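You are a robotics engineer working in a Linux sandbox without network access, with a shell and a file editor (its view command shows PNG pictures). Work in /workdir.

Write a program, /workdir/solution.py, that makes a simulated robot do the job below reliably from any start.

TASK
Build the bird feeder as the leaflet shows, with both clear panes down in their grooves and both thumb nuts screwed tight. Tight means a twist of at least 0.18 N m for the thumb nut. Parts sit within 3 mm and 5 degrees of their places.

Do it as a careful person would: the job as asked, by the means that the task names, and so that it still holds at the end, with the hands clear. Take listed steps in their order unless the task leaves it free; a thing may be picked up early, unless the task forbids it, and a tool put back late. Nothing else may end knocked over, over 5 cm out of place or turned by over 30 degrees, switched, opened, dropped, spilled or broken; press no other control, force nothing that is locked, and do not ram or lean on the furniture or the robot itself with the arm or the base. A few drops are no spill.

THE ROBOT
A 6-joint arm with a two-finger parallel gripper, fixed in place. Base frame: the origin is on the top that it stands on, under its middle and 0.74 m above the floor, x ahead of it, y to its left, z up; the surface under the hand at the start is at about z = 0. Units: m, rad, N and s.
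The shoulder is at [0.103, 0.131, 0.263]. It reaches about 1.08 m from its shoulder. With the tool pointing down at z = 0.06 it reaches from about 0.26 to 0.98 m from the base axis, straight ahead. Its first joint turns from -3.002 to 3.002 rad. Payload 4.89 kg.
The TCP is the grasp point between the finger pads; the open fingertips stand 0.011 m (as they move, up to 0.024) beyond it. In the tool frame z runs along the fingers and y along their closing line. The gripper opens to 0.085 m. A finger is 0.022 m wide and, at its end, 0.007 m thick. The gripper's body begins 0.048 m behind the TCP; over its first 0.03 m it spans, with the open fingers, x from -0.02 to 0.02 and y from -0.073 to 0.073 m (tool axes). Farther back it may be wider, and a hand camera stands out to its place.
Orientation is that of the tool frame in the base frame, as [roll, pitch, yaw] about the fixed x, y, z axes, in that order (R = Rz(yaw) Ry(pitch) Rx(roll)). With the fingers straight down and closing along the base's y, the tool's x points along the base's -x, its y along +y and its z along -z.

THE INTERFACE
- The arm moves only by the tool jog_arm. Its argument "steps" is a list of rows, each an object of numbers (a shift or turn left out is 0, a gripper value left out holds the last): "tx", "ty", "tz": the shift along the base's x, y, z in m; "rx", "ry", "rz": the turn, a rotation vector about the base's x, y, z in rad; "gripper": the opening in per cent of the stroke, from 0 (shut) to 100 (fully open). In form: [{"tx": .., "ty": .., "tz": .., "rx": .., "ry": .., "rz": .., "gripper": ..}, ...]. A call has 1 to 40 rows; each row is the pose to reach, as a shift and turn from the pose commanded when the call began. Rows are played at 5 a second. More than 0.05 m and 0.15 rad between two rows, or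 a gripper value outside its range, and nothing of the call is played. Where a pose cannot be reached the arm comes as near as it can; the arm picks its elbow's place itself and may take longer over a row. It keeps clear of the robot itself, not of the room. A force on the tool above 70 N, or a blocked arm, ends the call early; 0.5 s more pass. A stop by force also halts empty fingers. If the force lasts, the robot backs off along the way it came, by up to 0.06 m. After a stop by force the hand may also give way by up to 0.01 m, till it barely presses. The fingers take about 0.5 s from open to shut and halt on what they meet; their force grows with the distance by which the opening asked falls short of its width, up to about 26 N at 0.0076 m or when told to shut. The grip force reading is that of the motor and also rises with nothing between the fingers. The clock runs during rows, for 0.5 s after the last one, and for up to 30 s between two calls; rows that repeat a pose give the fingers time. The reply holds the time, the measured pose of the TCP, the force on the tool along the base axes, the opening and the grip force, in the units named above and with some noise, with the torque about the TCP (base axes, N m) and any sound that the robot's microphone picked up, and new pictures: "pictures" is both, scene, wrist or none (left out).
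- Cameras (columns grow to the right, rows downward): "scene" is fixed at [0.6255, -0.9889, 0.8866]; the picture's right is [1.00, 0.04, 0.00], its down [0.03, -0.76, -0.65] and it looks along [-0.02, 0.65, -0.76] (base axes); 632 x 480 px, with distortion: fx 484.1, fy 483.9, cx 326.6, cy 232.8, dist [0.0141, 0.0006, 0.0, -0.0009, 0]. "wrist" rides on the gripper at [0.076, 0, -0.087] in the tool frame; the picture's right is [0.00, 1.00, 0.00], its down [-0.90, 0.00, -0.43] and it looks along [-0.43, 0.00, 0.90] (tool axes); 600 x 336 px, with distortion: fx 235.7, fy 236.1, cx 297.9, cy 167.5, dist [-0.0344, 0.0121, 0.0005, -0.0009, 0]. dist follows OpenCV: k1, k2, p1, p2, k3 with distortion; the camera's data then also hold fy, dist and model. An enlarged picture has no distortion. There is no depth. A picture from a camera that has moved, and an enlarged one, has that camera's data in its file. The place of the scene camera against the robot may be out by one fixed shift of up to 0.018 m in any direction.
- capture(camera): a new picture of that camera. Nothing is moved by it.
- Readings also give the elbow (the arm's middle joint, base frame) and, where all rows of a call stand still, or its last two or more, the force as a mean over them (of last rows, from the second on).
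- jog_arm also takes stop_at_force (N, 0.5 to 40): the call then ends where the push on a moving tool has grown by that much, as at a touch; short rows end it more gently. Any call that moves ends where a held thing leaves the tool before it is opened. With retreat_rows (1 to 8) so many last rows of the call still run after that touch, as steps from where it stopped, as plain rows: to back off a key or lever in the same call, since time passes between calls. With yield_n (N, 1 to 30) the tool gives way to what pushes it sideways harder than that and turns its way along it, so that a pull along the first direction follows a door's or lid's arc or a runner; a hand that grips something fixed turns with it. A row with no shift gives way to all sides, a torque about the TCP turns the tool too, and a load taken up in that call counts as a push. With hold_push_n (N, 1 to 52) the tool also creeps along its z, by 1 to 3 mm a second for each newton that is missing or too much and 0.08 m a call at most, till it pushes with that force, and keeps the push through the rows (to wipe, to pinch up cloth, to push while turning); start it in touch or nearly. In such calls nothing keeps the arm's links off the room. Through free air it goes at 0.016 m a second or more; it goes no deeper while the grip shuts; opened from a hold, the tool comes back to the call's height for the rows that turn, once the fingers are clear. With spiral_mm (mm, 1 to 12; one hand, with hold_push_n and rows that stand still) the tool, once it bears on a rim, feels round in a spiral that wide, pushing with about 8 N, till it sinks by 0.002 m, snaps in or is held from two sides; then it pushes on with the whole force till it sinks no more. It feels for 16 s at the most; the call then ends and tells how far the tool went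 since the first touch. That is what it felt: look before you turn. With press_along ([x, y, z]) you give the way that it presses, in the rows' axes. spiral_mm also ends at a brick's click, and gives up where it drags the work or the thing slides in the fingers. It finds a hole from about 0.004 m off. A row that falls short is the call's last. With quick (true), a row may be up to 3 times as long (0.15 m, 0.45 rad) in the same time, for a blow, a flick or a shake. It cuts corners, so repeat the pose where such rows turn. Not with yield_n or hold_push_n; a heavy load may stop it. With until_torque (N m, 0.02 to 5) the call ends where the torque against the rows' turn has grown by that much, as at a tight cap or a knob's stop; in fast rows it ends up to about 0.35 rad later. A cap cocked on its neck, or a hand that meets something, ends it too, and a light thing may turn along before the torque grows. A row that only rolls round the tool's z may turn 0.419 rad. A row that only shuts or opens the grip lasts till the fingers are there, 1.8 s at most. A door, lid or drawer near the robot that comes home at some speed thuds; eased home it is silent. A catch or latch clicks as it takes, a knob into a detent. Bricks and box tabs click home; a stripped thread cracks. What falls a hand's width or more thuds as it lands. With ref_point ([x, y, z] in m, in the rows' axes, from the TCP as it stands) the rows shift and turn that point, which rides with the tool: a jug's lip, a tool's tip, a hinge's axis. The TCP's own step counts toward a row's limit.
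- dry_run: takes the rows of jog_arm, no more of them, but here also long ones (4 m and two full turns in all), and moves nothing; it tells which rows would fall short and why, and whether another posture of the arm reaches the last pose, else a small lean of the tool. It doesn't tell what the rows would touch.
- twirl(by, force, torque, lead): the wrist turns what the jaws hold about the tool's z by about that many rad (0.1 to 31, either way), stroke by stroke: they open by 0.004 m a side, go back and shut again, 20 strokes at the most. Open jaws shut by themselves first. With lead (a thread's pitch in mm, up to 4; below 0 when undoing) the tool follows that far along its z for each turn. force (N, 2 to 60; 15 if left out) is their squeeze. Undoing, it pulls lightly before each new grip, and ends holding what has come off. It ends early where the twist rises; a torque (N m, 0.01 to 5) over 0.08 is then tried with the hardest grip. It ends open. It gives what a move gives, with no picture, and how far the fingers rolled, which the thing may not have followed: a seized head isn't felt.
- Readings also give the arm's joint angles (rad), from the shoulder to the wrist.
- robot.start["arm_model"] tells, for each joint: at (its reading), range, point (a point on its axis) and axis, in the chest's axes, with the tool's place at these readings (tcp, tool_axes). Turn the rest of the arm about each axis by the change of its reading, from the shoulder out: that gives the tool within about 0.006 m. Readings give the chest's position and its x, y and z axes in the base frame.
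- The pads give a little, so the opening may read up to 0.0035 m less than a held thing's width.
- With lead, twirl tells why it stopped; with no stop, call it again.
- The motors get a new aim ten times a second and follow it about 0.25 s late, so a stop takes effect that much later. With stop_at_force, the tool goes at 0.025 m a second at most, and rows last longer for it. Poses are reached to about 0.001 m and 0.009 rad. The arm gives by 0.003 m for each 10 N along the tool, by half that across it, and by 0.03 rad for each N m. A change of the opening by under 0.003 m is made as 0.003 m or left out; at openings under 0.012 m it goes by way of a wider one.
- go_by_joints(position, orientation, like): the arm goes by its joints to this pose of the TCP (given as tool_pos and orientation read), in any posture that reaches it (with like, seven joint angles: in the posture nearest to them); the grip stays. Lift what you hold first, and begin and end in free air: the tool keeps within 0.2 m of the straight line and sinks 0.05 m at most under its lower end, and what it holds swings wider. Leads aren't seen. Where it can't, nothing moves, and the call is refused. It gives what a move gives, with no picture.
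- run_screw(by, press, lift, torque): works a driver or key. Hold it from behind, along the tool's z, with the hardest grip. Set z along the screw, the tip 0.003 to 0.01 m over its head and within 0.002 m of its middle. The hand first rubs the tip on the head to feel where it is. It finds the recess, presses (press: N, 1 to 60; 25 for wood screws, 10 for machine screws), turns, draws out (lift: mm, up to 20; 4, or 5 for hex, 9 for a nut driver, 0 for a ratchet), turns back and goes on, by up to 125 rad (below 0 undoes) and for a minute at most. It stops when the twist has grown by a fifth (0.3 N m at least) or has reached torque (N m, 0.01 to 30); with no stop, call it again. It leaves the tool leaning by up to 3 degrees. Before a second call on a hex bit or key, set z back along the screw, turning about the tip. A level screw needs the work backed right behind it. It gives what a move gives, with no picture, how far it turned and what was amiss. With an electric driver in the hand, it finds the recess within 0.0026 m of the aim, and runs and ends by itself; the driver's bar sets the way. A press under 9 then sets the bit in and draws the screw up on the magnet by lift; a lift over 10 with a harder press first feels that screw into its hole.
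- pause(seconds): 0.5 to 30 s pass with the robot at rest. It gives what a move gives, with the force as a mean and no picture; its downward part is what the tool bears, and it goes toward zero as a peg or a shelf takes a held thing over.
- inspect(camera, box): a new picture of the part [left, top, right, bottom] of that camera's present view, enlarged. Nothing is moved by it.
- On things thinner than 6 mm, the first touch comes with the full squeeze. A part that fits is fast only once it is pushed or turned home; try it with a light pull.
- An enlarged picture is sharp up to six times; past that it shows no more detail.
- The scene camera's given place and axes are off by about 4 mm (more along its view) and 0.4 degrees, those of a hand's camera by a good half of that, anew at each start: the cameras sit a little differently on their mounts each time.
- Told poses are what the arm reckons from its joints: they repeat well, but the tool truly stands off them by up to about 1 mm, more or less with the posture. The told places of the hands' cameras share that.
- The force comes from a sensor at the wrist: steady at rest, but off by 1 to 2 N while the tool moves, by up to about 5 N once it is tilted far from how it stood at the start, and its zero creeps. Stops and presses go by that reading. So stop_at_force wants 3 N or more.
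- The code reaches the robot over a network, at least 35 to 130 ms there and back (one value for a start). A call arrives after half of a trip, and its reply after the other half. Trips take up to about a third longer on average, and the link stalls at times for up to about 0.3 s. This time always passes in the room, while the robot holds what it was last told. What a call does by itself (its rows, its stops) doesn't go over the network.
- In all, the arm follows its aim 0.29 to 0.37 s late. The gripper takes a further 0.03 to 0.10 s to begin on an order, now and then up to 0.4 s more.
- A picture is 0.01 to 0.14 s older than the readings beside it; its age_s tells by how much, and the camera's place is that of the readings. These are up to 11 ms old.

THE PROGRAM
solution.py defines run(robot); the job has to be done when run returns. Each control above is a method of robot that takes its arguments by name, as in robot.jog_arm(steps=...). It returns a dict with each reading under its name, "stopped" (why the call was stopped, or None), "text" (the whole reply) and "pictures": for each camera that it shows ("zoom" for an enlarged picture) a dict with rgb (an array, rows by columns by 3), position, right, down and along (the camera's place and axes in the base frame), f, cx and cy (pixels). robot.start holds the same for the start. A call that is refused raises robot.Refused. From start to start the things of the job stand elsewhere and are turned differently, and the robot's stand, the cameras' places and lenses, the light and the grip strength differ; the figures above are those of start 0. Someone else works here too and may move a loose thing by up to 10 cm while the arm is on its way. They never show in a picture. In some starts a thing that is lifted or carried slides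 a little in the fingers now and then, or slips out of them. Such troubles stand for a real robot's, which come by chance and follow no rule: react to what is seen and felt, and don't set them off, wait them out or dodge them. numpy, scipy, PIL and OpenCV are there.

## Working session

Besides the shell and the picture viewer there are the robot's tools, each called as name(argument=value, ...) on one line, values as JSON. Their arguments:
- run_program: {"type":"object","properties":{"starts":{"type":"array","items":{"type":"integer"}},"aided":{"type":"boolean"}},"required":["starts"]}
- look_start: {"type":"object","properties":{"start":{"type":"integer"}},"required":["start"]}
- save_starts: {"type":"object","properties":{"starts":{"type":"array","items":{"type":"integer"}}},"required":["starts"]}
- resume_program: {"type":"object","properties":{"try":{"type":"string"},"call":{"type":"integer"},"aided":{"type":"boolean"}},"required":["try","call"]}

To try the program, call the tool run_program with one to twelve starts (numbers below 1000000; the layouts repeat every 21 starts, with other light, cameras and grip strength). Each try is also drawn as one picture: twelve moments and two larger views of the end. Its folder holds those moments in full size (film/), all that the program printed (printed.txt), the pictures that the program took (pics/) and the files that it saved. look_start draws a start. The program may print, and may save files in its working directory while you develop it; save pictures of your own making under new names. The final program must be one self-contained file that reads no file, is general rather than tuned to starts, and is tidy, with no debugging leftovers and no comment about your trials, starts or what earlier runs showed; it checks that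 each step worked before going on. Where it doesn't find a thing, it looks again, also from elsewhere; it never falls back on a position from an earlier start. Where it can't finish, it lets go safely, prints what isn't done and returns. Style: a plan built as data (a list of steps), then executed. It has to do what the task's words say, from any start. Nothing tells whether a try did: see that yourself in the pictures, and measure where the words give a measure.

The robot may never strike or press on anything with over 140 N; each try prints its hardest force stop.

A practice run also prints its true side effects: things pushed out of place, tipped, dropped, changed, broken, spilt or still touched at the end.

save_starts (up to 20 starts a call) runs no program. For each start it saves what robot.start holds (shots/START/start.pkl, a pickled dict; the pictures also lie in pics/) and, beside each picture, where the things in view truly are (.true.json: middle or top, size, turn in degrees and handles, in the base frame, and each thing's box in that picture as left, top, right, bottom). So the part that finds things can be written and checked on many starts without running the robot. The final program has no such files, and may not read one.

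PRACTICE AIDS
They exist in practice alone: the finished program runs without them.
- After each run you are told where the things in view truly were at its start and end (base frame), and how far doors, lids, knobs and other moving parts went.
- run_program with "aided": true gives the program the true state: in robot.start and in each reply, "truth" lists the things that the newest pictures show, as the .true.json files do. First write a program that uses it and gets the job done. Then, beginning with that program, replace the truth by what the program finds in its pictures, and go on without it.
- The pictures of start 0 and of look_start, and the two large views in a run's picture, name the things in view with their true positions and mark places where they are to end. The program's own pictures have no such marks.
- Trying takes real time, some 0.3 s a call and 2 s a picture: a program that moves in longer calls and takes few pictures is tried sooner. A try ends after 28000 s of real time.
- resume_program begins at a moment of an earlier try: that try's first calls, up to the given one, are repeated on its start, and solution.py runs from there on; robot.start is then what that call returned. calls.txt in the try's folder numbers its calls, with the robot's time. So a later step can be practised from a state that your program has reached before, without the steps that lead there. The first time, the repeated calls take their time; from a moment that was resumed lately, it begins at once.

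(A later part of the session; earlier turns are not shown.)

```bash
cd /workdir; ls; ls src dev exp runs; wc -l src/*
```

```text
dev
exp
pics
runs
shots
solution.py
src
src_v1
start0
dev:
c1.py
c2.py
d1.py
f1.py
f2.py
f3.py
f4.py
f5.py
lib.py
m1.py
m2.py
m3.py
mk.py
mont.py
o.png
o2.py
ortho.py
p1.py
show.py
st.sh
sum.py
sv.py
t1.py
t2.py
tr.sh
twist0_-0.5.pkl
twist0_0.pkl
v.py
world0.pkl
world1.pkl
world10.pkl
world12.pkl
world2.pkl
world3.pkl
world4.pkl
world5.pkl
world6.pkl
world8.pkl

exp:
arm0.py
dev_tail.py
e1.py
e2.py
e3.py
e4.py
e5.py

runs:
002_start1
003_start0
004_start0
005_start0
006_start0
007_start0
008_start0
009_start0
009_start12
010_start0
010_start1
010_start10
010_start12
010_start2
010_start3
010_start4
010_start5
010_start6
010_start8
011_start0
012_start0
013_start0
014_start1
014_start10
014_start11
014_start12
014_start2
014_start3
014_start4
014_start5
014_start6
014_start7
014_start8
014_start9
015_start4
016_start4
017_start5

src:
00_head.py
10_shapes.py
20_kit.py
30_views.py
35_search.py
40_body.py
45_arm.py
50_bench.py
55_plan.py
60_routes.py
65_grips.py
70_survey.py
80_build.py
   127 src/00_head.py
   183 src/10_shapes.py
   158 src/20_kit.py
   228 src/30_views.py
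   165 src/35_search.py
    93 src/40_body.py
    87 src/45_arm.py
   148 src/50_bench.py
    51 src/55_plan.py
    67 src/60_routes.py
   170 src/65_grips.py
   281 src/70_survey.py
   296 src/80_build.py
  2054 total
```

```bash
cd /workdir; cat src/00_head.py src/10_shapes.py src/20_kit.py
```

```text
"""Builds the bird feeder of the leaflet with a six-joint arm, a parallel gripper and two cameras."""
import copy
import math
from dataclasses import dataclass
from functools import cache, cached_property
from itertools import chain, islice, product

import cv2
import numpy as np
from scipy import ndimage
from scipy.spatial.transform import Rotation

MM = 0.001
DEG = math.pi / 180
UP = np.array([0.0, 0.0, 1.0])


class Trouble(Exception):
    """A step did not work out; the message says what was seen or felt."""


# ---------------------------------------------------------------- geometry

def unit(v):
    v = np.asarray(v, float)
    return v / np.maximum(np.linalg.norm(v, axis=-1, keepdims=True), 1e-12)


def rot(vector):
    return cv2.Rodrigues(np.asarray(vector, float))[0]


def rotvec(matrix):
    return Rotation.from_matrix(matrix).as_rotvec()


def pose(position=(0, 0, 0), turn=None):
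    T = np.eye(4)
    T[:3, 3] = position
    if turn is not None:
        T[:3, :3] = turn
    return T


def flat(x=0.0, y=0.0, z=0.0, yaw=0.0):
    return pose((x, y, z), rot(UP * yaw))


def inverse(T):
    return pose(-T[:3, :3].T @ T[:3, 3], T[:3, :3].T)


def apply(T, points):
    return np.asarray(points, float) @ T[:3, :3].T + T[:3, 3]


def shifted(T, by):
    return pose(T[:3, 3] + by, T[:3, :3])


def at_height(T, height):
    return shifted(T, UP * (height - T[2, 3]))


def twisted(T, twist):
    """T after a shift and a turn in its own axes."""
    return T @ pose(twist[:3], rot(twist[3:]))


def yaw_of(T):
    return math.atan2(T[1, 0], T[0, 0])


def tilt_of(T):
    return math.acos(np.clip(T[2, 2], -1, 1))


def levelled(T):
    return flat(T[0, 3], T[1, 3], 0, yaw_of(T))


def wrap(angle, period=2 * math.pi):
    return (angle + period / 2) % period - period / 2


def heading(angle):
    return np.array([math.cos(angle), math.sin(angle), 0.0])


def apart(A, B):
    """Distance and angle between two poses."""
    cosine = (np.sum(A[:3, :3] * B[:3, :3]) - 1) / 2
    return math.dist(A[:3, 3], B[:3, 3]), math.acos(min(max(cosine, -1), 1))


def between(A, B, share):
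    turn = rot(rotvec(B[:3, :3] @ A[:3, :3].T) * share)
    return pose(A[:3, 3] + (B[:3, 3] - A[:3, 3]) * share, turn @ A[:3, :3])


def straight(A, B, step=0.045, turn=0.135):
    """Poses from A (left out) to B, at most so far apart."""
    distance, angle = apart(A, B)
    count = max(1, math.ceil(max(distance / step, angle / turn)))
    return [between(A, B, (i + 1) / count) for i in range(count)]


def hand(position, facing, lean=0.0):
    """Tool pose with the fingers down, the camera looking toward `facing`, the fingertips leaning that way."""
    ahead = heading(facing)
    side = np.cross(UP, ahead)
    return pose(position, rot(-side * lean) @ np.column_stack([-ahead, side, -UP]))


def thinned(rows, most):
    return np.asarray(rows)[np.linspace(0, len(rows) - 1, min(most, len(rows))).astype(int)]


def square(radius, step):
    """Level offsets on a grid."""
    ticks = np.arange(-math.ceil(radius / step), math.ceil(radius / step) + 1) * step
    return np.stack([*np.meshgrid(ticks, ticks, indexing="ij"), np.zeros((len(ticks),) * 2)], -1)


def leeway(x, y, z, roll, pitch, yaw):
    """How far a pose may plausibly be off, given in mm and degrees."""
    return np.array([x * MM, y * MM, z * MM, roll * DEG, pitch * DEG, yaw * DEG])


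# ---------------------------------------------------------------- shapes

ALONG_X = np.array([[0.0, 0, 1], [1, 0, 0], [0, 1, 0]])
ALONG_Y = np.array([[1.0, 0, 0], [0, 0, -1], [0, 1, 0]])
FACES = 18
NO_SOLIDS = np.zeros((0, FACES, 4))


class Shape:
    """Convex solids and the edges that show on them. Sizes are given in mm and kept in m."""

    def __init__(self, colour=None, spacing=3.0):
        self.colour, self.spacing = colour, spacing
        self.solids = NO_SOLIDS                     # outward normal and offset of each face
        self.edges = np.zeros((0, 7))               # point, direction, signed radius of a round flank
        self.skin = np.zeros((0, 3))                # points all over the surface
        self.paint = {}                             # colour: points that show it

    def line(self, a, b, radius=0.0):
        a, b = np.array(a, float), np.array(b, float)
        count = max(1, int(np.linalg.norm(b - a) / self.spacing + 0.37))
        points = a + (b - a) * ((np.arange(count) + 0.5) / count)[:, None]
        rest = np.tile([*unit(b - a), radius * MM], (count, 1))
        self.edges = np.vstack([self.edges, np.hstack([points * MM, rest])])
        return self

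    def path(self, *points):
            self.line(a, b)
        return self

    def ring(self, centre, radius, axes=np.eye(3), count=None):
        count = count or max(16, int(2 * math.pi * radius / self.spacing))
        angles = (np.arange(count) + 0.5) * 2 * math.pi / count
        out = np.column_stack([np.cos(angles), np.sin(angles), np.zeros(count)])
        rows = [(out @ axes.T * radius + centre) * MM, np.cross(UP, out) @ axes.T, np.zeros((count, 1))]
        self.edges = np.vstack([self.edges, np.hstack(rows)])
        return self

    def prism(self, outline, low, high, axes=np.eye(3), edges=True, painted=True):
        """A convex, anticlockwise outline drawn out along the third of the axes."""
        outline = np.array(outline, float)
        foot, top = (np.column_stack([outline, np.full(len(outline), h)]) @ axes.T for h in (low, high))
        normals = unit(np.cross(np.roll(foot, -1, 0) - foot, axes[:, 2]))
        faces = [[*n, n @ p * MM] for n, p in zip(normals, foot)]
        faces += [[*-axes[:, 2], -low * MM]] + [[*axes[:, 2], high * MM]] * (FACES - 1 - len(outline))
        self.solids = np.concatenate([self.solids, [faces]])
        middle = (foot.mean(0) + top.mean(0)) / 2
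        skin = []
        for i in range(len(outline)):
            if edges:
                self.line(foot[i - 1], foot[i]).line(top[i - 1], top[i]).line(foot[i], top[i])
            across = np.linspace(foot[i - 1], foot[i], int(np.linalg.norm(foot[i] - foot[i - 1]) / 9) + 1, False)
            for rise in np.linspace(0, high - low, int((high - low) / 9) + 2):
                skin.append(across + rise * axes[:, 2])
            skin += [(across + foot.mean(0)) / 2 + rise * axes[:, 2] for rise in (0, high - low)]
        skin = np.vstack(skin)
        self.skin = np.vstack([self.skin, skin * MM])
        if painted:
            some = skin[np.random.default_rng(0).permutation(len(skin))[:40]]
            self.painted(self.colour, (middle + 0.75 * (some - middle)) * MM)
        return self

    def box(self, x, y, z, **how):
        (x0, x1), (y0, y1) = sorted(x), sorted(y)
        return self.prism([(x0, y0), (x1, y0), (x1, y1), (x0, y1)], *z, **how)

    def cylinder(self, centre, radius, low, high, axes=np.eye(3), rims=(0, 1), flanks=True, painted=True):
        angles = np.arange(FACES - 2) * 2 * math.pi / (FACES - 2)
        outline = np.column_stack([np.cos(angles), np.sin(angles)]) * radius + centre
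        self.prism(outline, low, high, axes, edges=False, painted=painted)
        ends = [axes @ (*centre, h) for h in (low, high)]
        for rim in rims:
            self.ring(ends[rim], radius, axes)
        return self.line(*ends, radius).line(*ends, -radius) if flanks else self

    def turned(self, radius, height, chamfer):
        """An upright cylinder with both rims chamfered."""
        self.cylinder((0, 0), radius, chamfer, height - chamfer)
        self.skin = np.vstack([self.skin, [(0, 0, 0), (0, 0, height * MM)]])
        return self

    def add(self, other, T):
        edges = np.hstack([apply(T, other.edges[:, :3]), other.edges[:, 3:6] @ T[:3, :3].T, other.edges[:, 6:]])
        self.edges = np.vstack([self.edges, edges])
        self.solids = np.concatenate([self.solids, other.solids_at(T)])
        self.skin = np.vstack([self.skin, apply(T, other.skin)])
        for colour, points in other.paint.items():
            self.painted(colour, apply(T, points))
        return self

    def painted(self, colour, points):
        self.paint[colour] = np.vstack([self.paint.get(colour, points[:0]), points])

    @cached_property
    def bounds(self):
        return self.skin.min(0), self.skin.max(0)

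    @cached_property
    def middle(self):
        return sum(self.bounds) / 2

    @cached_property
    def radius(self):
        return np.linalg.norm(self.skin - self.middle, axis=1).max()

    def footprint(self, T):
        return cv2.convexHull(apply(T, self.skin)[:, :2].astype(np.float32) * 1000)

    def solids_at(self, T):
        normals = self.solids[..., :3] @ T[:3, :3].T
        return np.concatenate([normals, (self.solids[..., 3] + normals @ T[:3, 3])[..., None]], -1)


def outline(edges, T, eye):
    """Edge points and their directions at one pose or at many, with round flanks as seen from the eye."""
    turn, radius = np.swapaxes(T[..., :3, :3], -1, -2), edges[:, 6:]
    points, along = edges[:, :3] @ turn + T[..., None, :3, 3], edges[:, 3:6] @ turn
    if not radius.any():
        return points, along
    toward = eye - points
    toward -= along * np.sum(toward * along, -1, keepdims=True)
    near = np.minimum(abs(radius) / np.maximum(np.linalg.norm(toward, axis=-1, keepdims=True), 1e-9), 1)
    toward = unit(toward)
    return points + abs(radius) * near * toward + radius * np.sqrt(1 - near ** 2) * np.cross(along, toward), along


def crossed(eye, points, solids, grow):
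    """For each solid and point, whether the way from the eye to the point runs through the grown solid."""
    room = (solids[..., 3] + grow - solids[..., :3] @ eye).astype(np.float32)[..., None]
    speed = (solids[..., :3] @ (points - eye).T).astype(np.float32)
    when = room / np.where(abs(speed) < 1e-9, np.float32(1e-9), speed)
    enter = np.where(speed <= -1e-9, when, 0).max(1)
    leave = np.where(speed > -1e-9, when, 1).min(1)
    return np.maximum(enter, 0) < np.minimum(leave, 1)


def hidden(eye, points, solids, grow=-0.3 * MM):
    """Which of the points the solids hide from the eye."""
    if not len(solids) or not len(points):
        return np.zeros(len(points), bool)
    middle = points.mean(0, keepdims=True)
    near = crossed(eye, middle, solids, np.linalg.norm(points - middle, axis=1).max() + max(grow, 0))[:, 0]
    return crossed(eye, points, solids[near], grow).any(0)


def distances(points, solids):
    """How far each point is outside the nearest solid (never more than the true distance)."""
    if not len(solids) or not len(points):
        return np.ones(len(points))
    return (solids[..., :3] @ points.T - solids[..., 3:]).max(1).min(0)


class Relief:
    """The height of what stands on the table, on a grid, with everything made `margin` wider."""
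    CELL, HALF = 4 * MM, 330

    def __init__(self, things, margin=0.0):
        self.heights = np.zeros((2 * self.HALF + 1,) * 2, np.float32)
        for thing in things:
            cells = self.cells(thing.skin)
            window = tuple(slice(max(k.min() - 1, 0), min(k.max() + 2, len(self.heights))) for k in cells)
            places = (np.moveaxis(np.mgrid[window], 0, -1) - self.HALF) * self.CELL
            for faces in thing.kind.shape.solids_at(thing.T):
                slope, rise = faces[:, :2], np.where(abs(faces[:, 2]) < 1e-6, 1e-6, faces[:, 2])
                levels = (faces[:, 3] + np.linalg.norm(slope, axis=1) * self.CELL / 2 - places @ slope.T) / rise
                top, bottom = levels[..., rise > 0].min(-1), levels[..., rise < 0].max(-1)
                self.heights[window] = np.maximum(self.heights[window], np.where(top > bottom, top, 0))
        disc = cv2.getStructuringElement(cv2.MORPH_ELLIPSE, (2 * round(margin / self.CELL) + 1,) * 2)
        self.heights = cv2.dilate(self.heights, disc)

    def cells(self, points):
        cells = np.clip(np.rint(points[..., :2] / self.CELL).astype(int) + self.HALF, 0, 2 * self.HALF)
        return cells[..., 0], cells[..., 1]

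    def under(self, points):
        return self.heights[self.cells(points)]

    def sunk(self, points):
        """How far a set of points has to rise to be above everything."""
        return np.max(self.under(points) - points[..., 2], -1)


# ---------------------------------------------------------------- the kit

def floor_shape():
    s = Shape("brown", 4).box((-160, 160), (-100, 100), (0, 18), edges=False)
    for k in (1, -1):
        s.line((-148, 100 * k, 18), (148, 100 * k, 18)).line((160 * k, -88, 18), (160 * k, 88, 18))
        s.cylinder((70 * k, 0), 3.9, 18, 168, rims=(1,), painted=False)
        s.cylinder((25 * k, 0), 3, 18, 24, rims=(1,), flanks=False, painted=False)
        s.box((54.7 * k, 60.5 * k), (-45, 45), (18, 24), painted=False)
        s.box((79.5 * k, 85.4 * k), (-45, 45), (18, 24), painted=False)
        s.ring((128 * k, 45 * k, 18), 6.1).ring((128 * k, -45 * k, 18), 21.1)
        for j in (1, -1):
            for x, y, top in (((60.3, 82), (72.8, 78.3), 41.7), ((60.3, 82), (91.5, 97.6), 41.7),
                              ((76, 82), (78.3, 91.5), 41.7), ((60.3, 76), (78.3, 91.5), 30)):
                s.box(np.multiply(x, k), np.multiply(y, j), (18, top), painted=False)
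    return s


def leaflet_shape():
    """The leaning sheet with its printed grid, and the room behind it."""
    s = Shape(spacing=10)
    rise = np.array([0, math.sin(30 * DEG), math.cos(30 * DEG)])
    s.prism([(0.5, 0), (190, 0), (154, 266)], -213, 213, ALONG_X, edges=False, painted=False)
    lines = [((-213, v), (213, v)) for v in (0, 7, 96, 186, 274, 307)]
    lines += [((u, 0), (u, 307)) for u in (-213, 213)] + [((u, 7), (u, 274)) for u in (-205, -123, 41, 205)]
    lines += [((u, 96), (u, 274)) for u in (-41, 123)]
    for ends in lines:
        s.line(*[(u, 0, 0) + rise * v for u, v in ends])
    return s


def gable_shape():
    """The grooves are in the face toward +y."""
    s = Shape("wood").prism([(-50, 0), (50, 0), (50, 85), (14, 110), (-14, 110), (-50, 85)], -9, 9, ALONG_Y)
    for k in (1, -1):
        near, far = (33.8 * k, 96.3), (38.2 * k, 93.2)
        s.path((near[0], 9, 20), *[(x, y, z) for (x, z), y in ((near, 9), (near, 4), (far, 4), (far, 9))],
               (far[0], 9, 20))
    return s.ring((0, 0, 110), 4.4)


def roof_shape():
    s = Shape("green").box((-95, 95), (-14, 14), (38.3, 58))
    s.prism([(14, 38.3), (68, 0), (70.2, 7.2), (14, 45.5)], -95, 95, ALONG_X, edges=False)
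    s.prism([(-68, 0), (-14, 38.3), (-14, 45.5), (-70.2, 7.2)], -95, 95, ALONG_X, edges=False)
    for k in (1, -1):
        s.path((95, 14 * k, 45.5), (95, 70.2 * k, 7.2), (-95, 70.2 * k, 7.2), (-95, 14 * k, 45.5), (95, 14 * k, 45.5))
        s.ring((70 * k, 0, 58), 4.4)
    return s


def perch_rack_shape():
    s = Shape("wood").box((-55, 55), (-40, 40), (0, 4))
    for x in ((-55, -45), (45, 55)):
        for y in ((-40, -28.3), (-15.7, 15.7), (28.3, 40)):
            s.box(x, y, (4, 21.3))
    return s


def peg_block_shape():
    return Shape("wood").box((-45, 45), (-20, 20), (0, 25)).ring((24, 0, 25), 7.3).ring((-24, 0, 25), 7.3)


def stand_shape():
    s = Shape("wood").box((-45, 45), (-95, 95), (0, 6))
    for slot, half in ((-72, 9.8), (-15, 9.8), (35, 2.3), (75, 2.3)):
        for k in (1, -1):
            s.box((-45, 45), (slot + k * half, slot + k * (half + 6.8)), (6, 26), painted=False)
    return s


def round_shapes():
    perch, peg = Shape("wood").turned(6, 150, 0.8), Shape("red", 2).turned(6, 80, 1.2)
    dish = Shape("blue").cylinder((0, 0), 24.8, 17, 33.7).cylinder((0, 0), 20.6, 0, 17, rims=(0,))
    roll, washer = Shape("wood", 1.5).turned(23.1, 45, 2), Shape("black", 1.5).turned(11, 9, 0.15)
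    nut = Shape("brass", 1.5).cylinder((0, 0), 13.5, 5.8, 15.2, rims=(0,)).cylinder((0, 0), 8, 0, 6, painted=False)
    rings = ((peg, 4.9, (0, 80)), (dish, 21.6, (33.7,)), (roll, 7.6, (1.9, 43.1)), (washer, 4.45, (0.6, 8.4)),
             (nut, 12.65, (16,)), (nut, 4.8, (0, 16)))
    for shape, radius, heights in rings:
        for height in heights:
            shape.ring((0, 0, height), radius)
    return perch, dish, peg, roll, washer, nut


@dataclass
class Pinch:
    """Where the fingers may close on a part, in mm."""
    point: tuple
    width: float
    depth: float                # how far the fingertips may go beyond the point
    axis: tuple = (0, 1, 0)


@dataclass(eq=False)
class Kind:
    """A sort of thing. Its origin is under its middle when its z is up."""
    name: str
    shape: Shape
    turns: int = 2              # it looks the same at this many turns about z; 0 if it is round
    pinches: tuple = ()         # the best first
    lies: tuple = ((0, 0),)     # roll and pitch at which it can rest, the usual one first
    flips: bool = False         # it looks the same upside down
    propped: int = 0            # so many of its lies need its holder
    holds: tuple = ()           # (kind, pose) of what a holder comes with

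    @cached_property
    def rests(self):
        """For each of its lies, its pose on the table with its middle over the origin."""
        turns = Rotation.from_euler("xy", self.lies, degrees=True).as_matrix()
        return [pose([*-(R @ self.shape.middle)[:2], -np.min(self.shape.skin @ R[2])], R) for R in turns]

    @cached_property
    def likes(self):
        """The turns after which it looks the same."""
        turns = [flat(yaw=yaw) for yaw in np.linspace(0, 2 * math.pi, self.turns or 24, endpoint=False)]
        over = pose(2 * self.shape.middle, rot((math.pi, 0, 0)))
        return np.array(turns + [T @ over for T in turns] * self.flips)

    def nearest(self, T, like):
        """Of the poses in which it looks as at T, the one turned nearest to `like`."""
        T = min(T @ self.likes, key=lambda U: apart(U, like)[1])
        return T if self.turns else T @ flat(yaw=yaw_of(inverse(T) @ like))


def along_z(width, depth, *heights):
    return tuple(Pinch((0, 0, height), width, depth) for height in heights)


UPRIGHT, LYING, ON_ITS_SIDE, UPSIDE_DOWN = (0, 0), (0, 90), (90, 0), (180, 0)
ROUND = dict(zip(("perch", "dish", "peg", "roll", "washer", "nut"), round_shapes()))

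WEDGE = Kind("seed wedge", Shape("wood").prism([(-20, 0), (20, 0), (20, 12), (0, 26), (-20, 12)], -45, 45, ALONG_X), 2,
             (Pinch((22, 0, 7.5), 40, 4), Pinch((0, 0, 7.5), 40, 4), Pinch((20, 0, 13), 26, 6, UP)),
             (UPRIGHT, LYING, ON_ITS_SIDE, (145, 0)))
PERCH = Kind("perch", ROUND["perch"], 0, along_z(12, 8, 75, 45, 20), (LYING,), True)
DISH = Kind("water dish", ROUND["dish"], 0, along_z(50, 8, 26, 21) + along_z(41, 4, 7), (UPRIGHT, LYING, UPSIDE_DOWN))
PEG = Kind("suet peg", ROUND["peg"], 0, along_z(12, 10, 68, 45), (UPRIGHT, LYING), True, 1)
ROLL = Kind("suet roll", ROUND["roll"], 0, along_z(46, 11, 30), (UPRIGHT, LYING), True)
GABLE = Kind("gable", gable_shape(), 1,
             (Pinch((0, 0, 98), 18, 10), *(Pinch((k * x, 0, z), 18, 10) for x, z in ((38, 76), (38, 40), (38, 14))
                                           for k in (1, -1)), Pinch((0, 0, 12), 18, 10)),
             (UPRIGHT, LYING, (0, -90), ON_ITS_SIDE, (-90, 0)))
PANE = Kind("pane", Shape("glass").box((-65, 65), (-1.5, 1.5), (0, 76)), 2,
            (Pinch((0, 0, 66), 3, 10), Pinch((45, 0, 62), 3, 10), Pinch((53, 0, 38), 3, 10),
             Pinch((0, 0, 38), 76, 1.2, UP), Pinch((30, 0, 38), 76, 1.2, UP)), (UPRIGHT, LYING, ON_ITS_SIDE), True, 2)
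ROOF = Kind("roof", roof_shape(), 2, (Pinch((0, 0, 52), 28, 5), Pinch((35, 0, 52), 28, 5)))
WASHER = Kind("washer", ROUND["washer"], 0, along_z(22, 5, 6.5), (UPRIGHT, LYING), True)
NUT = Kind("thumb nut", ROUND["nut"], 0, along_z(27, 5, 11, 8), (UPRIGHT, LYING, UPSIDE_DOWN))

FLOOR = Kind("feeder floor", floor_shape())
LEAFLET = Kind("leaflet", leaflet_shape(), 1)
PEG_BLOCK = Kind("peg block", peg_block_shape(), holds=tuple((PEG, flat(x * MM, 0, 5 * MM)) for x in (24, -24)))
PERCH_RACK = Kind("perch rack", perch_rack_shape(),
                  holds=tuple((PERCH, flat(0, y * MM, 14 * MM) @ PERCH.rests[0]) for y in (22, -22)))
STAND = Kind("gable stand", stand_shape(), 1, holds=tuple(
    (kind, flat(0, y * MM, 6 * MM)) for kind, y in ((GABLE, -72), (GABLE, -15), (PANE, 35), (PANE, 75))))
```

```bash
cd /workdir; cat src/30_views.py src/35_search.py
```

```text
# ---------------------------------------------------------------- pictures

# Hue and its spread in degrees, then the least and the most depth of colour.
COLOURS = {"brown": (47, 8, 0.28, 0.9), "wood": (62, 11, 0.13, 0.65), "red": (14, 14, 0.65, 9),
           "blue": (-138, 22, 0.25, 9), "green": (132, 25, 0.2, 9), "brass": (75, 14, 0.7, 9),
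           "glass": (-175, 35, 0.07, 0.25)}


def ramp(values, none, full):
    return np.clip((values - none) / (full - none), 0, 1)


def told_place(picture):
    left, _, right = np.linalg.svd(np.column_stack([picture[name] for name in ("right", "down", "along")]))
    return pose(picture["position"], left @ right)


class Mount:
    """How a camera sits on what carries it: as told, and the correction that has been found for that."""

    def __init__(self, told):
        self.told, self.twist = told, np.zeros(6)


class View:
    """A picture with its camera. `screens` are the solids of the robot that block its sight."""

    def __init__(self, picture, mount, carrier, screens):
        self.told, self.mount, self.screens = carrier @ mount.told, mount, screens
        self.focal = np.array([picture["f"], picture.get("fy", picture["f"])], float)
        self.middle = np.array([picture["cx"], picture["cy"]], float) - 0.5
        self.dist = np.array(picture.get("dist", np.zeros(5)), float)
        self.rgb = np.ascontiguousarray(picture["rgb"])
        self.size = np.array(self.rgb.shape[1::-1])
        self.maps, self.news = {}, 1.0

    @property
    def camera(self):
        return twisted(self.told, self.mount.twist)

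    @property
    def eye(self):
        return self.camera[:3, 3]

    def project(self, points):
        """Pixels of the points, and whether they lie in the picture."""
        local = apply(inverse(self.camera), points)
        depth = np.maximum(local[..., 2], 0.005)
        x, y = local[..., 0] / depth, local[..., 1] / depth
        if self.dist.any():
            k1, k2, p1, p2, k3 = self.dist
            r = np.minimum(x * x + y * y, 4)
            gain = 1 + r * (k1 + r * (k2 + r * k3))
            x, y = x * gain + 2 * p1 * x * y + p2 * (r + 2 * x * x), y * gain + 2 * p2 * x * y + p1 * (r + 2 * y * y)
        pixels = np.stack([x, y], -1) * self.focal + self.middle
        return pixels, (local[..., 2] > 0.02) & np.all((pixels > 1) & (pixels < self.size - 2), -1)

    def on_level(self, pixels, height):
        """Where the rays through the pixels meet a level plane."""
        plain = (np.reshape(pixels, (-1, 1, 2)) - self.middle) / self.focal
        plain = cv2.undistortPoints(plain, np.eye(3), self.dist).reshape(-1, 2)
        rays = np.column_stack([plain, np.ones(len(plain))]) @ self.camera[:3, :3].T
        return self.eye + rays * (height - self.eye[2]) / np.minimum(rays[:, 2:], -1e-3)

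    def sees(self, points, solids=()):
        seen = self.project(points)[1]
        seen[seen] = ~hidden(self.eye, points[seen], self.screens, grow=1.5 * MM)
        seen[seen] = ~hidden(self.eye, points[seen], solids)
        return seen

    def tones(self, blur):
        """The picture as log brightness and two log colour ratios, which shade and exposure hardly change."""
        if blur not in self.maps:
            logs = np.log(cv2.GaussianBlur(self.rgb.astype(np.float32), (0, 0), blur) + 14)
            self.maps[blur] = logs @ np.array([[0.3, 1, 0], [0.5, -1, 1], [0.2, 0, -1]], np.float32)
        return self.maps[blur]

    def share(self, colour):
        """How much each pixel is of that colour, judged against the grey of the table."""
        if "hue" not in self.maps:
            tones = self.tones(0.8)
            some = tones[::3, ::3].reshape(-1, 3)
            some = some[some[:, 0] > min(math.log(60), np.median(some[:, 0]))]
            grey = np.array([np.median(some[:, 0]), 0, 0])
            for within in (0.3, 0.15, 0.08):
                near = some[np.linalg.norm(some[:, 1:] - grey[1:], axis=1) < within]
                grey = np.median(near, 0) if len(near) > 200 else grey
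            light, red, yellow = np.moveaxis(tones - grey.astype(np.float32), -1, 0)
            self.maps.update(light=light, hue=np.arctan2(yellow, red) / DEG, depth=np.hypot(red, yellow))
        if colour not in self.maps:
            if colour == "black":
                share = ramp(self.maps["light"], -0.4, -0.75) * ramp(self.maps["depth"], 0.3, 0.15)
            else:
                hue, spread, least, most = COLOURS[colour]
                share = ramp(abs(wrap(self.maps["hue"] - hue, 360)), spread * 1.7, spread)
                share *= ramp(self.maps["depth"], least / 2, least) * ramp(self.maps["depth"], most * 1.4, most)
            self.maps[colour] = share.astype(np.float32)
        return self.maps[colour]

    def beside(self, things, colour):
        """This view with the edges of known things left out, and that colour counting for little on them."""
        view, share, news = copy.copy(self), self.share(colour).copy(), np.ones(self.size[::-1], np.float32)
        solids = np.concatenate([thing.solids for thing in things])
        for thing in things:
            points, along = outline(thing.kind.shape.edges, thing.T, self.eye)
            seen = self.sees(points, solids)
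            if seen.any():
                ends = points[seen, None] + along[seen, None] * np.array([[-2 * MM], [2 * MM]])
                cv2.polylines(news, np.rint(self.project(ends)[0]).astype(np.int32), False, 0.0, 4)
                if thing.kind.shape.colour == colour:
                    hull = cv2.convexHull(np.rint(self.project(thing.skin)[0]).astype(np.int32))
                    share = np.minimum(share, cv2.fillConvexPoly(np.ones_like(share), hull, 0.5))
        view.maps, view.news = {"hue": None, colour: share}, news
        return view

    def edginess(self, spread):
        """For eight directions, how clear an edge runs that way within `spread` pixels."""
        if ("edges", spread) not in self.maps:
            tones = self.tones(0.8)
            across, down = (cv2.Sobel(tones, cv2.CV_32F, *way, scale=1 / 8) for way in ((1, 0), (0, 1)))
            xx, xy, yy = (np.sum(a * b, -1) for a, b in ((across, across), (across, down), (down, down)))
            strength, twice = self.news * (xx + yy) / (xx + yy + 0.04 ** 2), np.arctan2(2 * xy, xx - yy)
            disc = cv2.getStructuringElement(cv2.MORPH_ELLIPSE, (2 * spread + 1,) * 2)
            maps = [strength * np.maximum(-np.cos(twice - k * math.pi / 4), 0) ** 2 for k in range(8)]
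            maps = np.array([cv2.GaussianBlur(cv2.dilate(m, disc), (0, 0), 0.5 + spread / 2) for m in maps])
            self.maps["edges", spread] = (maps - 0.5 * np.roll(maps, 4, 0)).astype(np.float16)
        return self.maps["edges", spread]

    def cells(self, points):
        """Row and column of each point, held within the picture."""
        pixels = np.clip(np.rint(self.project(points)[0]), 0, self.size - 1).astype(int)
        return pixels[..., 1], pixels[..., 0]

    def directions(self, points, along):
        """Which of the eight directions each edge takes in the picture."""
        tangent = self.project(points + along * 1e-4)[0] - self.project(points)[0]
        return np.rint(np.arctan2(tangent[..., 1], tangent[..., 0]) * 8 / math.pi).astype(int) % 8

    def pixels_for(self, length, place):
        """About how many pixels a length takes at that place, as a power of two."""
        return int(2 ** np.clip(round(math.log2(length * self.focal[0] / math.dist(place, self.eye))), 0, 4))

    def edge_offsets(self, points, along, reach):
        """Looks for an edge across each point, up to `reach` m to either side.

        Returns its offset (m), its weight, and the direction in space that this offset measures.
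        """
        pixels = self.project(points)[0]
        slope = np.stack([(self.project(points + step * 1e-5)[0] - pixels) / 1e-5 for step in np.eye(3)], -1)
        tangent = np.einsum("nij,nj->ni", slope, along)
        length = np.linalg.norm(tangent, axis=1)
        tangent = unit(tangent)
        normal = tangent[:, ::-1] * [1, -1]
        measure = np.einsum("ni,nij->nj", normal, slope)
        scale = np.linalg.norm(measure, axis=1)
        span = np.maximum(reach * scale, 2.0)[:, None]
        stride = 0.5 if np.median(span) < 8 else 1.0
        count = int(min(np.percentile(span, 80), 60) / stride) + 3
        steps = np.arange(-count, count + 1) * stride
        tones = self.tones(0.8 if stride < 1 else 1.3)
        profile = 0
        for aside in (-2, 0, 2):
            at = ((pixels + tangent * aside * stride)[:, None] + normal[:, None] * steps[:, None]).astype(np.float32)
            profile = profile + cv2.remap(tones, at, None, cv2.INTER_LINEAR, borderMode=cv2.BORDER_REPLICATE) / 3
        change = np.linalg.norm(profile[:, 2:] - profile[:, :-2], axis=-1) / (2 * stride)
        before, here, after = change[:, :-2], change[:, 1:-1], change[:, 2:]
        steps = steps[2:-2]
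        strength = here ** 2 / (here ** 2 + 0.03 ** 2)
        worth = strength * np.exp(-(steps / span) ** 2) * ((here >= before) & (here > after) & (abs(steps) <= span))
        best = np.arange(len(points)), worth.argmax(1)
        bend = np.minimum(before[best] + after[best] - 2 * here[best], -1e-6)
        offset = steps[best[1]] + stride * np.clip((before[best] - after[best]) / (2 * bend), -0.5, 0.5)
        weight = strength[best] * (worth[best] > 0.03) * np.minimum(length / scale * 1.5, 1)
        return offset / scale, weight, measure / scale[:, None], scale


@dataclass
class Fit:
    T: np.ndarray
    match: float            # share of the edges in sight that were found where the pose puts them
    count: int              # edge points in sight
    colour: float = 0.0     # how much more of the thing's colour lies on it than around it

    @property
    def score(self):
        return self.match + self.colour


def fit(shape, T, views, freedom, reach=4 * MM, others=NO_SOLIDS, frame=None, mount=None, play=np.zeros(6)):
    """Moves a shape from the pose T onto the edges in the views.

    `freedom` is its leeway in the axes of `frame` (its own if left out); `others` are solids that may hide it.
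    With `mount`, that camera's seat is fitted too, with the leeway `play`.
    """
    frame = T if frame is None else frame
    local, seat = inverse(frame) @ T, mount.twist if mount else None
    spread, state = np.maximum(np.concatenate([freedom, play]), 1e-8), np.zeros(12)
    sight, match, count = [None] * len(views), 0.0, 0
    reaches = [reach] * 2 + [max(reach * 0.7 ** k, 0.8 * MM) for k in range(1, 9)]
    for turn, reach in enumerate(reaches):
        rows = []
        for i, view in enumerate(views):
            points, along = outline(shape.edges, T, view.eye)
            if turn % 4 == 0:
                sight[i] = view.sees(points, np.concatenate([shape.solids_at(T), others]))
            points, along = points[sight[i]], along[sight[i]]
            if len(points):
                offset, weight, measure, scale = view.edge_offsets(points, along, reach)
                moves = [sign * part @ F[:3, :3] for sign, F in ((1, T @ inverse(local)), (-1, view.camera))
                         for part in (measure, np.cross(points - F[:3, 3], measure))]
                rows.append(np.column_stack([offset, weight, 0.08 * MM + 0.4 / scale, *moves]))
        if not rows:
            return Fit(T, 0.0, 0)
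        rows = np.vstack(rows)
        offset, weight, noise, moves = rows[:, 0], rows[:, 1], rows[:, 2], rows[:, 3:] * spread
        change = np.zeros(12)
        for _ in range(4):
            trust = weight / (1 + ((offset - moves @ change) / (noise + reach / 4)) ** 2) ** 2 / (3 * noise) ** 2
            change = np.linalg.solve(moves.T * trust @ moves + np.eye(12), moves.T @ (trust * offset) - state / spread)
        state += change * spread
        T = twisted(frame, state[:6]) @ local
        if mount:
            mount.twist = seat + state[6:]
        match = float(np.mean((abs(offset - moves @ change) < 2.5 * noise) & (weight > 0.08)))
        count = len(rows)
    return Fit(T, match, count)


# ---------------------------------------------------------------- finding things

ON_TABLE = leeway(10, 10, 0, 0, 0, 5)
ANYHOW = leeway(5, 5, 5, 8, 8, 8)


def sure(found):
    return found.match > 0.42 and found.score > 1.15 or found.match > 0.85 and found.count > 60


def surround(skin):
    """Points on the table just outside a thing."""
    ways = np.array([heading(a) for a in np.arange(24) * 15 * DEG])
    corners = skin[np.argmax(skin @ ways.T, 0)] * [1, 1, 0] + ways * 7 * MM
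    return np.vstack([corners + (np.roll(corners, 1, 0) - corners) * k for k in (0, 0.33, 0.67)])


def likeness(shape, T, views, others, offsets=np.zeros((1, 3)), slack=2 * MM):
    """How well the shape's edges and its colours agree with the views, at T moved by each of the offsets."""
    solids = np.concatenate([shape.solids_at(T), others])
    around = surround(apply(T, shape.skin))
    total, weights = np.zeros((2, len(offsets))), 0.0
    for view in views:
        points, along = outline(thinned(shape.edges, 160), T, view.eye)
        seen = view.sees(points, solids)
        if seen.sum() < 12:
            continue
        points, along = points[seen], along[seen]
        edges = view.edginess(view.pixels_for(slack, points.mean(0)))
        edges = edges[(view.directions(points, along), *view.cells(points + offsets[:, None]))].mean(1, dtype=float)
        colours = []
        for colour, paint in shape.paint.items():
            inside, outside = apply(T, thinned(paint, 40)), around[view.sees(around, solids)]
            inside = inside[view.sees(inside, others)]
            if len(inside) > 4 and (colour != "glass" or len(shape.paint) == 1):
                shares = [view.share(colour)[view.cells(p + offsets[:, None])].sum(1) / max(len(p), 1)
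                          for p in (inside, outside)]
                colours.append(shares[0] - shares[1])
        weight = seen.mean() * min(view.focal[0] / math.dist(points.mean(0), view.eye), 1000)
        total += weight * np.array([edges, np.mean(colours, 0) if colours else edges])
        weights += weight
    return total / max(weights, 1e-9)


def spots(shape, views, others, centre, radius, most):
    """Places near the centre where the views show the shape's colour."""
    size = np.ptp(shape.skin[:, :2], axis=0).min()
    step = float(np.clip(size / 5, 5 * MM, 15 * MM))
    grid = square(radius + size, step) + [*centre[:2], shape.paint[shape.colour][:, 2].mean()]
    points = grid.reshape(-1, 3)
    shown, looks = np.zeros(len(points)), np.zeros(len(points))
    for view in views:
        seen = view.project(points)[1]
        share = view.share(shape.colour)[view.cells(points)] * seen
        tinted = share > 0.2
        behind = view.eye + (points[tinted] - view.eye) * view.eye[2] / (view.eye[2] - points[0, 2])
        seen[tinted] = view.sees(behind, others)
        weight = seen / np.linalg.norm(points - view.eye, axis=1) ** 2
        shown, looks = shown + share * weight, looks + weight
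    shown = (shown / np.maximum(looks, 1e-9)).reshape(grid.shape[:2])
    shown = ndimage.gaussian_filter(shown, size / 4 / step) - 0.7 * ndimage.gaussian_filter(shown, size / step)
    within = np.linalg.norm(grid[..., :2] - centre[:2], axis=-1) < radius + size / 2
    peaks = np.argwhere((shown == ndimage.maximum_filter(shown, 5)) & (shown > 0.05) & within)
    return [grid[i, j] * [1, 1, 0] for i, j in sorted(peaks, key=lambda p: -shown[tuple(p)])[:most]]


def match_near(shape, yaws, views, others, place, radius):
    """The best fit of the shape, upright on the table and turned by one of the yaws, around a place."""
    around = place + square(radius + shape.radius / 2, radius + shape.radius / 2).reshape(-1, 3) + UP * 0.01
    views = sorted((view for view in views if view.sees(around, others).any()),
                   key=lambda view: math.dist(view.eye, place) + (not view.sees(around[4:5], others)[0]))[:4]
    step, pitch = max(2.5 * MM, radius / 7), yaws[1] - yaws[0] if len(yaws) > 1 else 0.0
    while True:
        offsets, trials = square(radius, step).reshape(-1, 3), []
        for yaw in yaws:
            score = likeness(shape, flat(*place, yaw), views, others, offsets, step * 0.7).sum(0)
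            trials.append((score.max(), place + offsets[score.argmax()], yaw))
        _, place, yaw = max(trials, key=lambda trial: trial[0])
        if step < 4.5 * MM:
            break
        radius, step, yaws = 3.5 * step, step / 3, np.unique(yaw + pitch * np.linspace(-1, 1, 5))
    found = fit(shape, flat(*place, yaw), views, ON_TABLE, max(1.5 * step, 4 * MM), others)
    found.colour = likeness(shape, found.T, views, others)[1, 0]
    return found


def search(shape, turns, views, others, centre, radius, most=6):
    """Fits of the shape upright on the table within the radius of the centre, the best first."""
    size = np.linalg.norm(shape.skin[:, :2], axis=1).max()
    yaws = np.arange(0, 2 * math.pi / turns, max(7 * MM / size, 5 * DEG)) if turns else [0.0]
    fits = [match_near(shape, yaws, views, others, place, max(0.55 * size, 12 * MM))
            for place in spots(shape, views, others, centre, radius, most)]
    return sorted(fits, key=lambda found: -found.score)


class Tumble:
    """Searches for a part that may lie any way on the table or on other things."""

    def __init__(self, kind, views, things):
        self.kind, self.shape, self.relief = kind, kind.shape, Relief(things)
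        self.views = [view.beside(things, kind.shape.colour) for view in views]
        self.random = np.random.default_rng(len(views))

    def dropped(self, places, turns):
        """Poses with the part's middle over the places, lowered until it touches."""
        poses = np.tile(np.eye(4), (len(places), 1, 1))
        poses[:, :3, :3], poses[:, :3, 3] = turns, places - turns @ self.shape.middle
        skin = thinned(self.shape.skin, 90) @ turns.swapaxes(1, 2) + poses[:, None, :3, 3]
        poses[:, 2, 3] += self.relief.sunk(skin)
        return poses

    def scores(self, poses, slack):
        edges, paint = thinned(self.shape.edges, 48), thinned(self.shape.paint[self.shape.colour], 16)
        inside = paint @ poses[:, :3, :3].swapaxes(1, 2) + poses[:, None, :3, 3]
        total, looks = np.zeros(len(poses)), np.zeros(len(poses))
        for view in self.views:
            points, along = outline(edges, poses, view.eye)
            seen = view.project(inside)[1].mean(1)
            maps = view.edginess(view.pixels_for(slack, np.median(poses[:, :3, 3], 0)))
            score = maps[(view.directions(points, along), *view.cells(points))].mean(1, dtype=float)
            total += seen ** 4 * (score + 0.4 * view.share(self.shape.colour)[view.cells(inside)].mean(1))
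            looks += seen ** 4
        return total / np.maximum(looks, 2)

    def scatter(self, centre, radius, count):
        """Random poses, most of them where the views show the part's colour."""
        places = (square(radius, max(radius / 90, 4 * MM)) + centre * [1, 1, 0]).reshape(-1, 3)
        places[:, 2] = self.relief.under(places) + 8 * MM
        seen = np.array([view.project(places)[1] for view in self.views])
        shown = np.array([view.share(self.shape.colour)[view.cells(places)] for view in self.views])
        chance = ((seen * shown).sum(0) / np.maximum(seen.sum(0), 2)) ** 3
        chance += 0.02 * np.exp(-np.sum((places - centre)[:, :2] ** 2, 1) / 0.1 ** 2)
        places = self.random.choice(places, count, p=chance / chance.sum())
        places += self.random.normal(0, self.shape.radius / 3, (count, 3))
        rests = self.random.choice(np.array(self.kind.rests)[:, :3, :3], count)
        tilts = self.random.normal(0, 1, (count, 3)) * self.random.choice([0, 0, 0.15, 0.6], (count, 1))
        yaws = np.outer(self.random.uniform(0, 2 * math.pi, count), UP)
        return self.dropped(places, (Rotation.from_rotvec(tilts) * Rotation.from_rotvec(yaws)).as_matrix() @ rests)

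    def climb(self, poses, slack, tries):
        """Each pose moved to the best of some random ones around it, the best first."""
        poses = np.repeat(poses, tries, 0)
        moved = (np.arange(len(poses)) % tries > 0)[:, None]
        shifts, turns = self.random.normal(0, slack, (2, len(poses), 3)) * moved
        turns[:, :2] *= self.random.random((len(poses), 1)) < 0.5
        turns = Rotation.from_rotvec(turns * 1.3 / self.shape.radius).as_matrix() @ poses[:, :3, :3]
        poses = self.dropped(poses[:, :3, :3] @ self.shape.middle + poses[:, :3, 3] + shifts, turns)
        scores = np.concatenate([self.scores(part, slack) for part in np.array_split(poses, len(poses) // 3000 + 1)])
        best = scores.reshape(-1, tries).argmax(1) + np.arange(0, len(poses), tries)
        return poses[best[np.argsort(-scores[best])]]

    def candidates(self, centre, radius, most=8):
        """The likeliest poses that differ from one another."""
        slack = min(self.shape.radius / 4, 9 * MM)
        poses = self.climb(self.scatter(centre, radius, 24000), slack, 1)
        for count, share in ((600, 1), (400, 1), (300, 0.7), (200, 0.5), (120, 0.35), (80, 0.25), (60, 0.2)):
            poses = self.climb(poses[:count], max(slack * share, 1.2 * MM), 12)
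        chosen = []
        for T in poses:
            gaps = (apart(self.kind.nearest(T, U), U) for U in chosen)
            if len(chosen) < most and all(distance > 5 * MM or angle > 8 * DEG for distance, angle in gaps):
                chosen.append(T)
        return chosen
```

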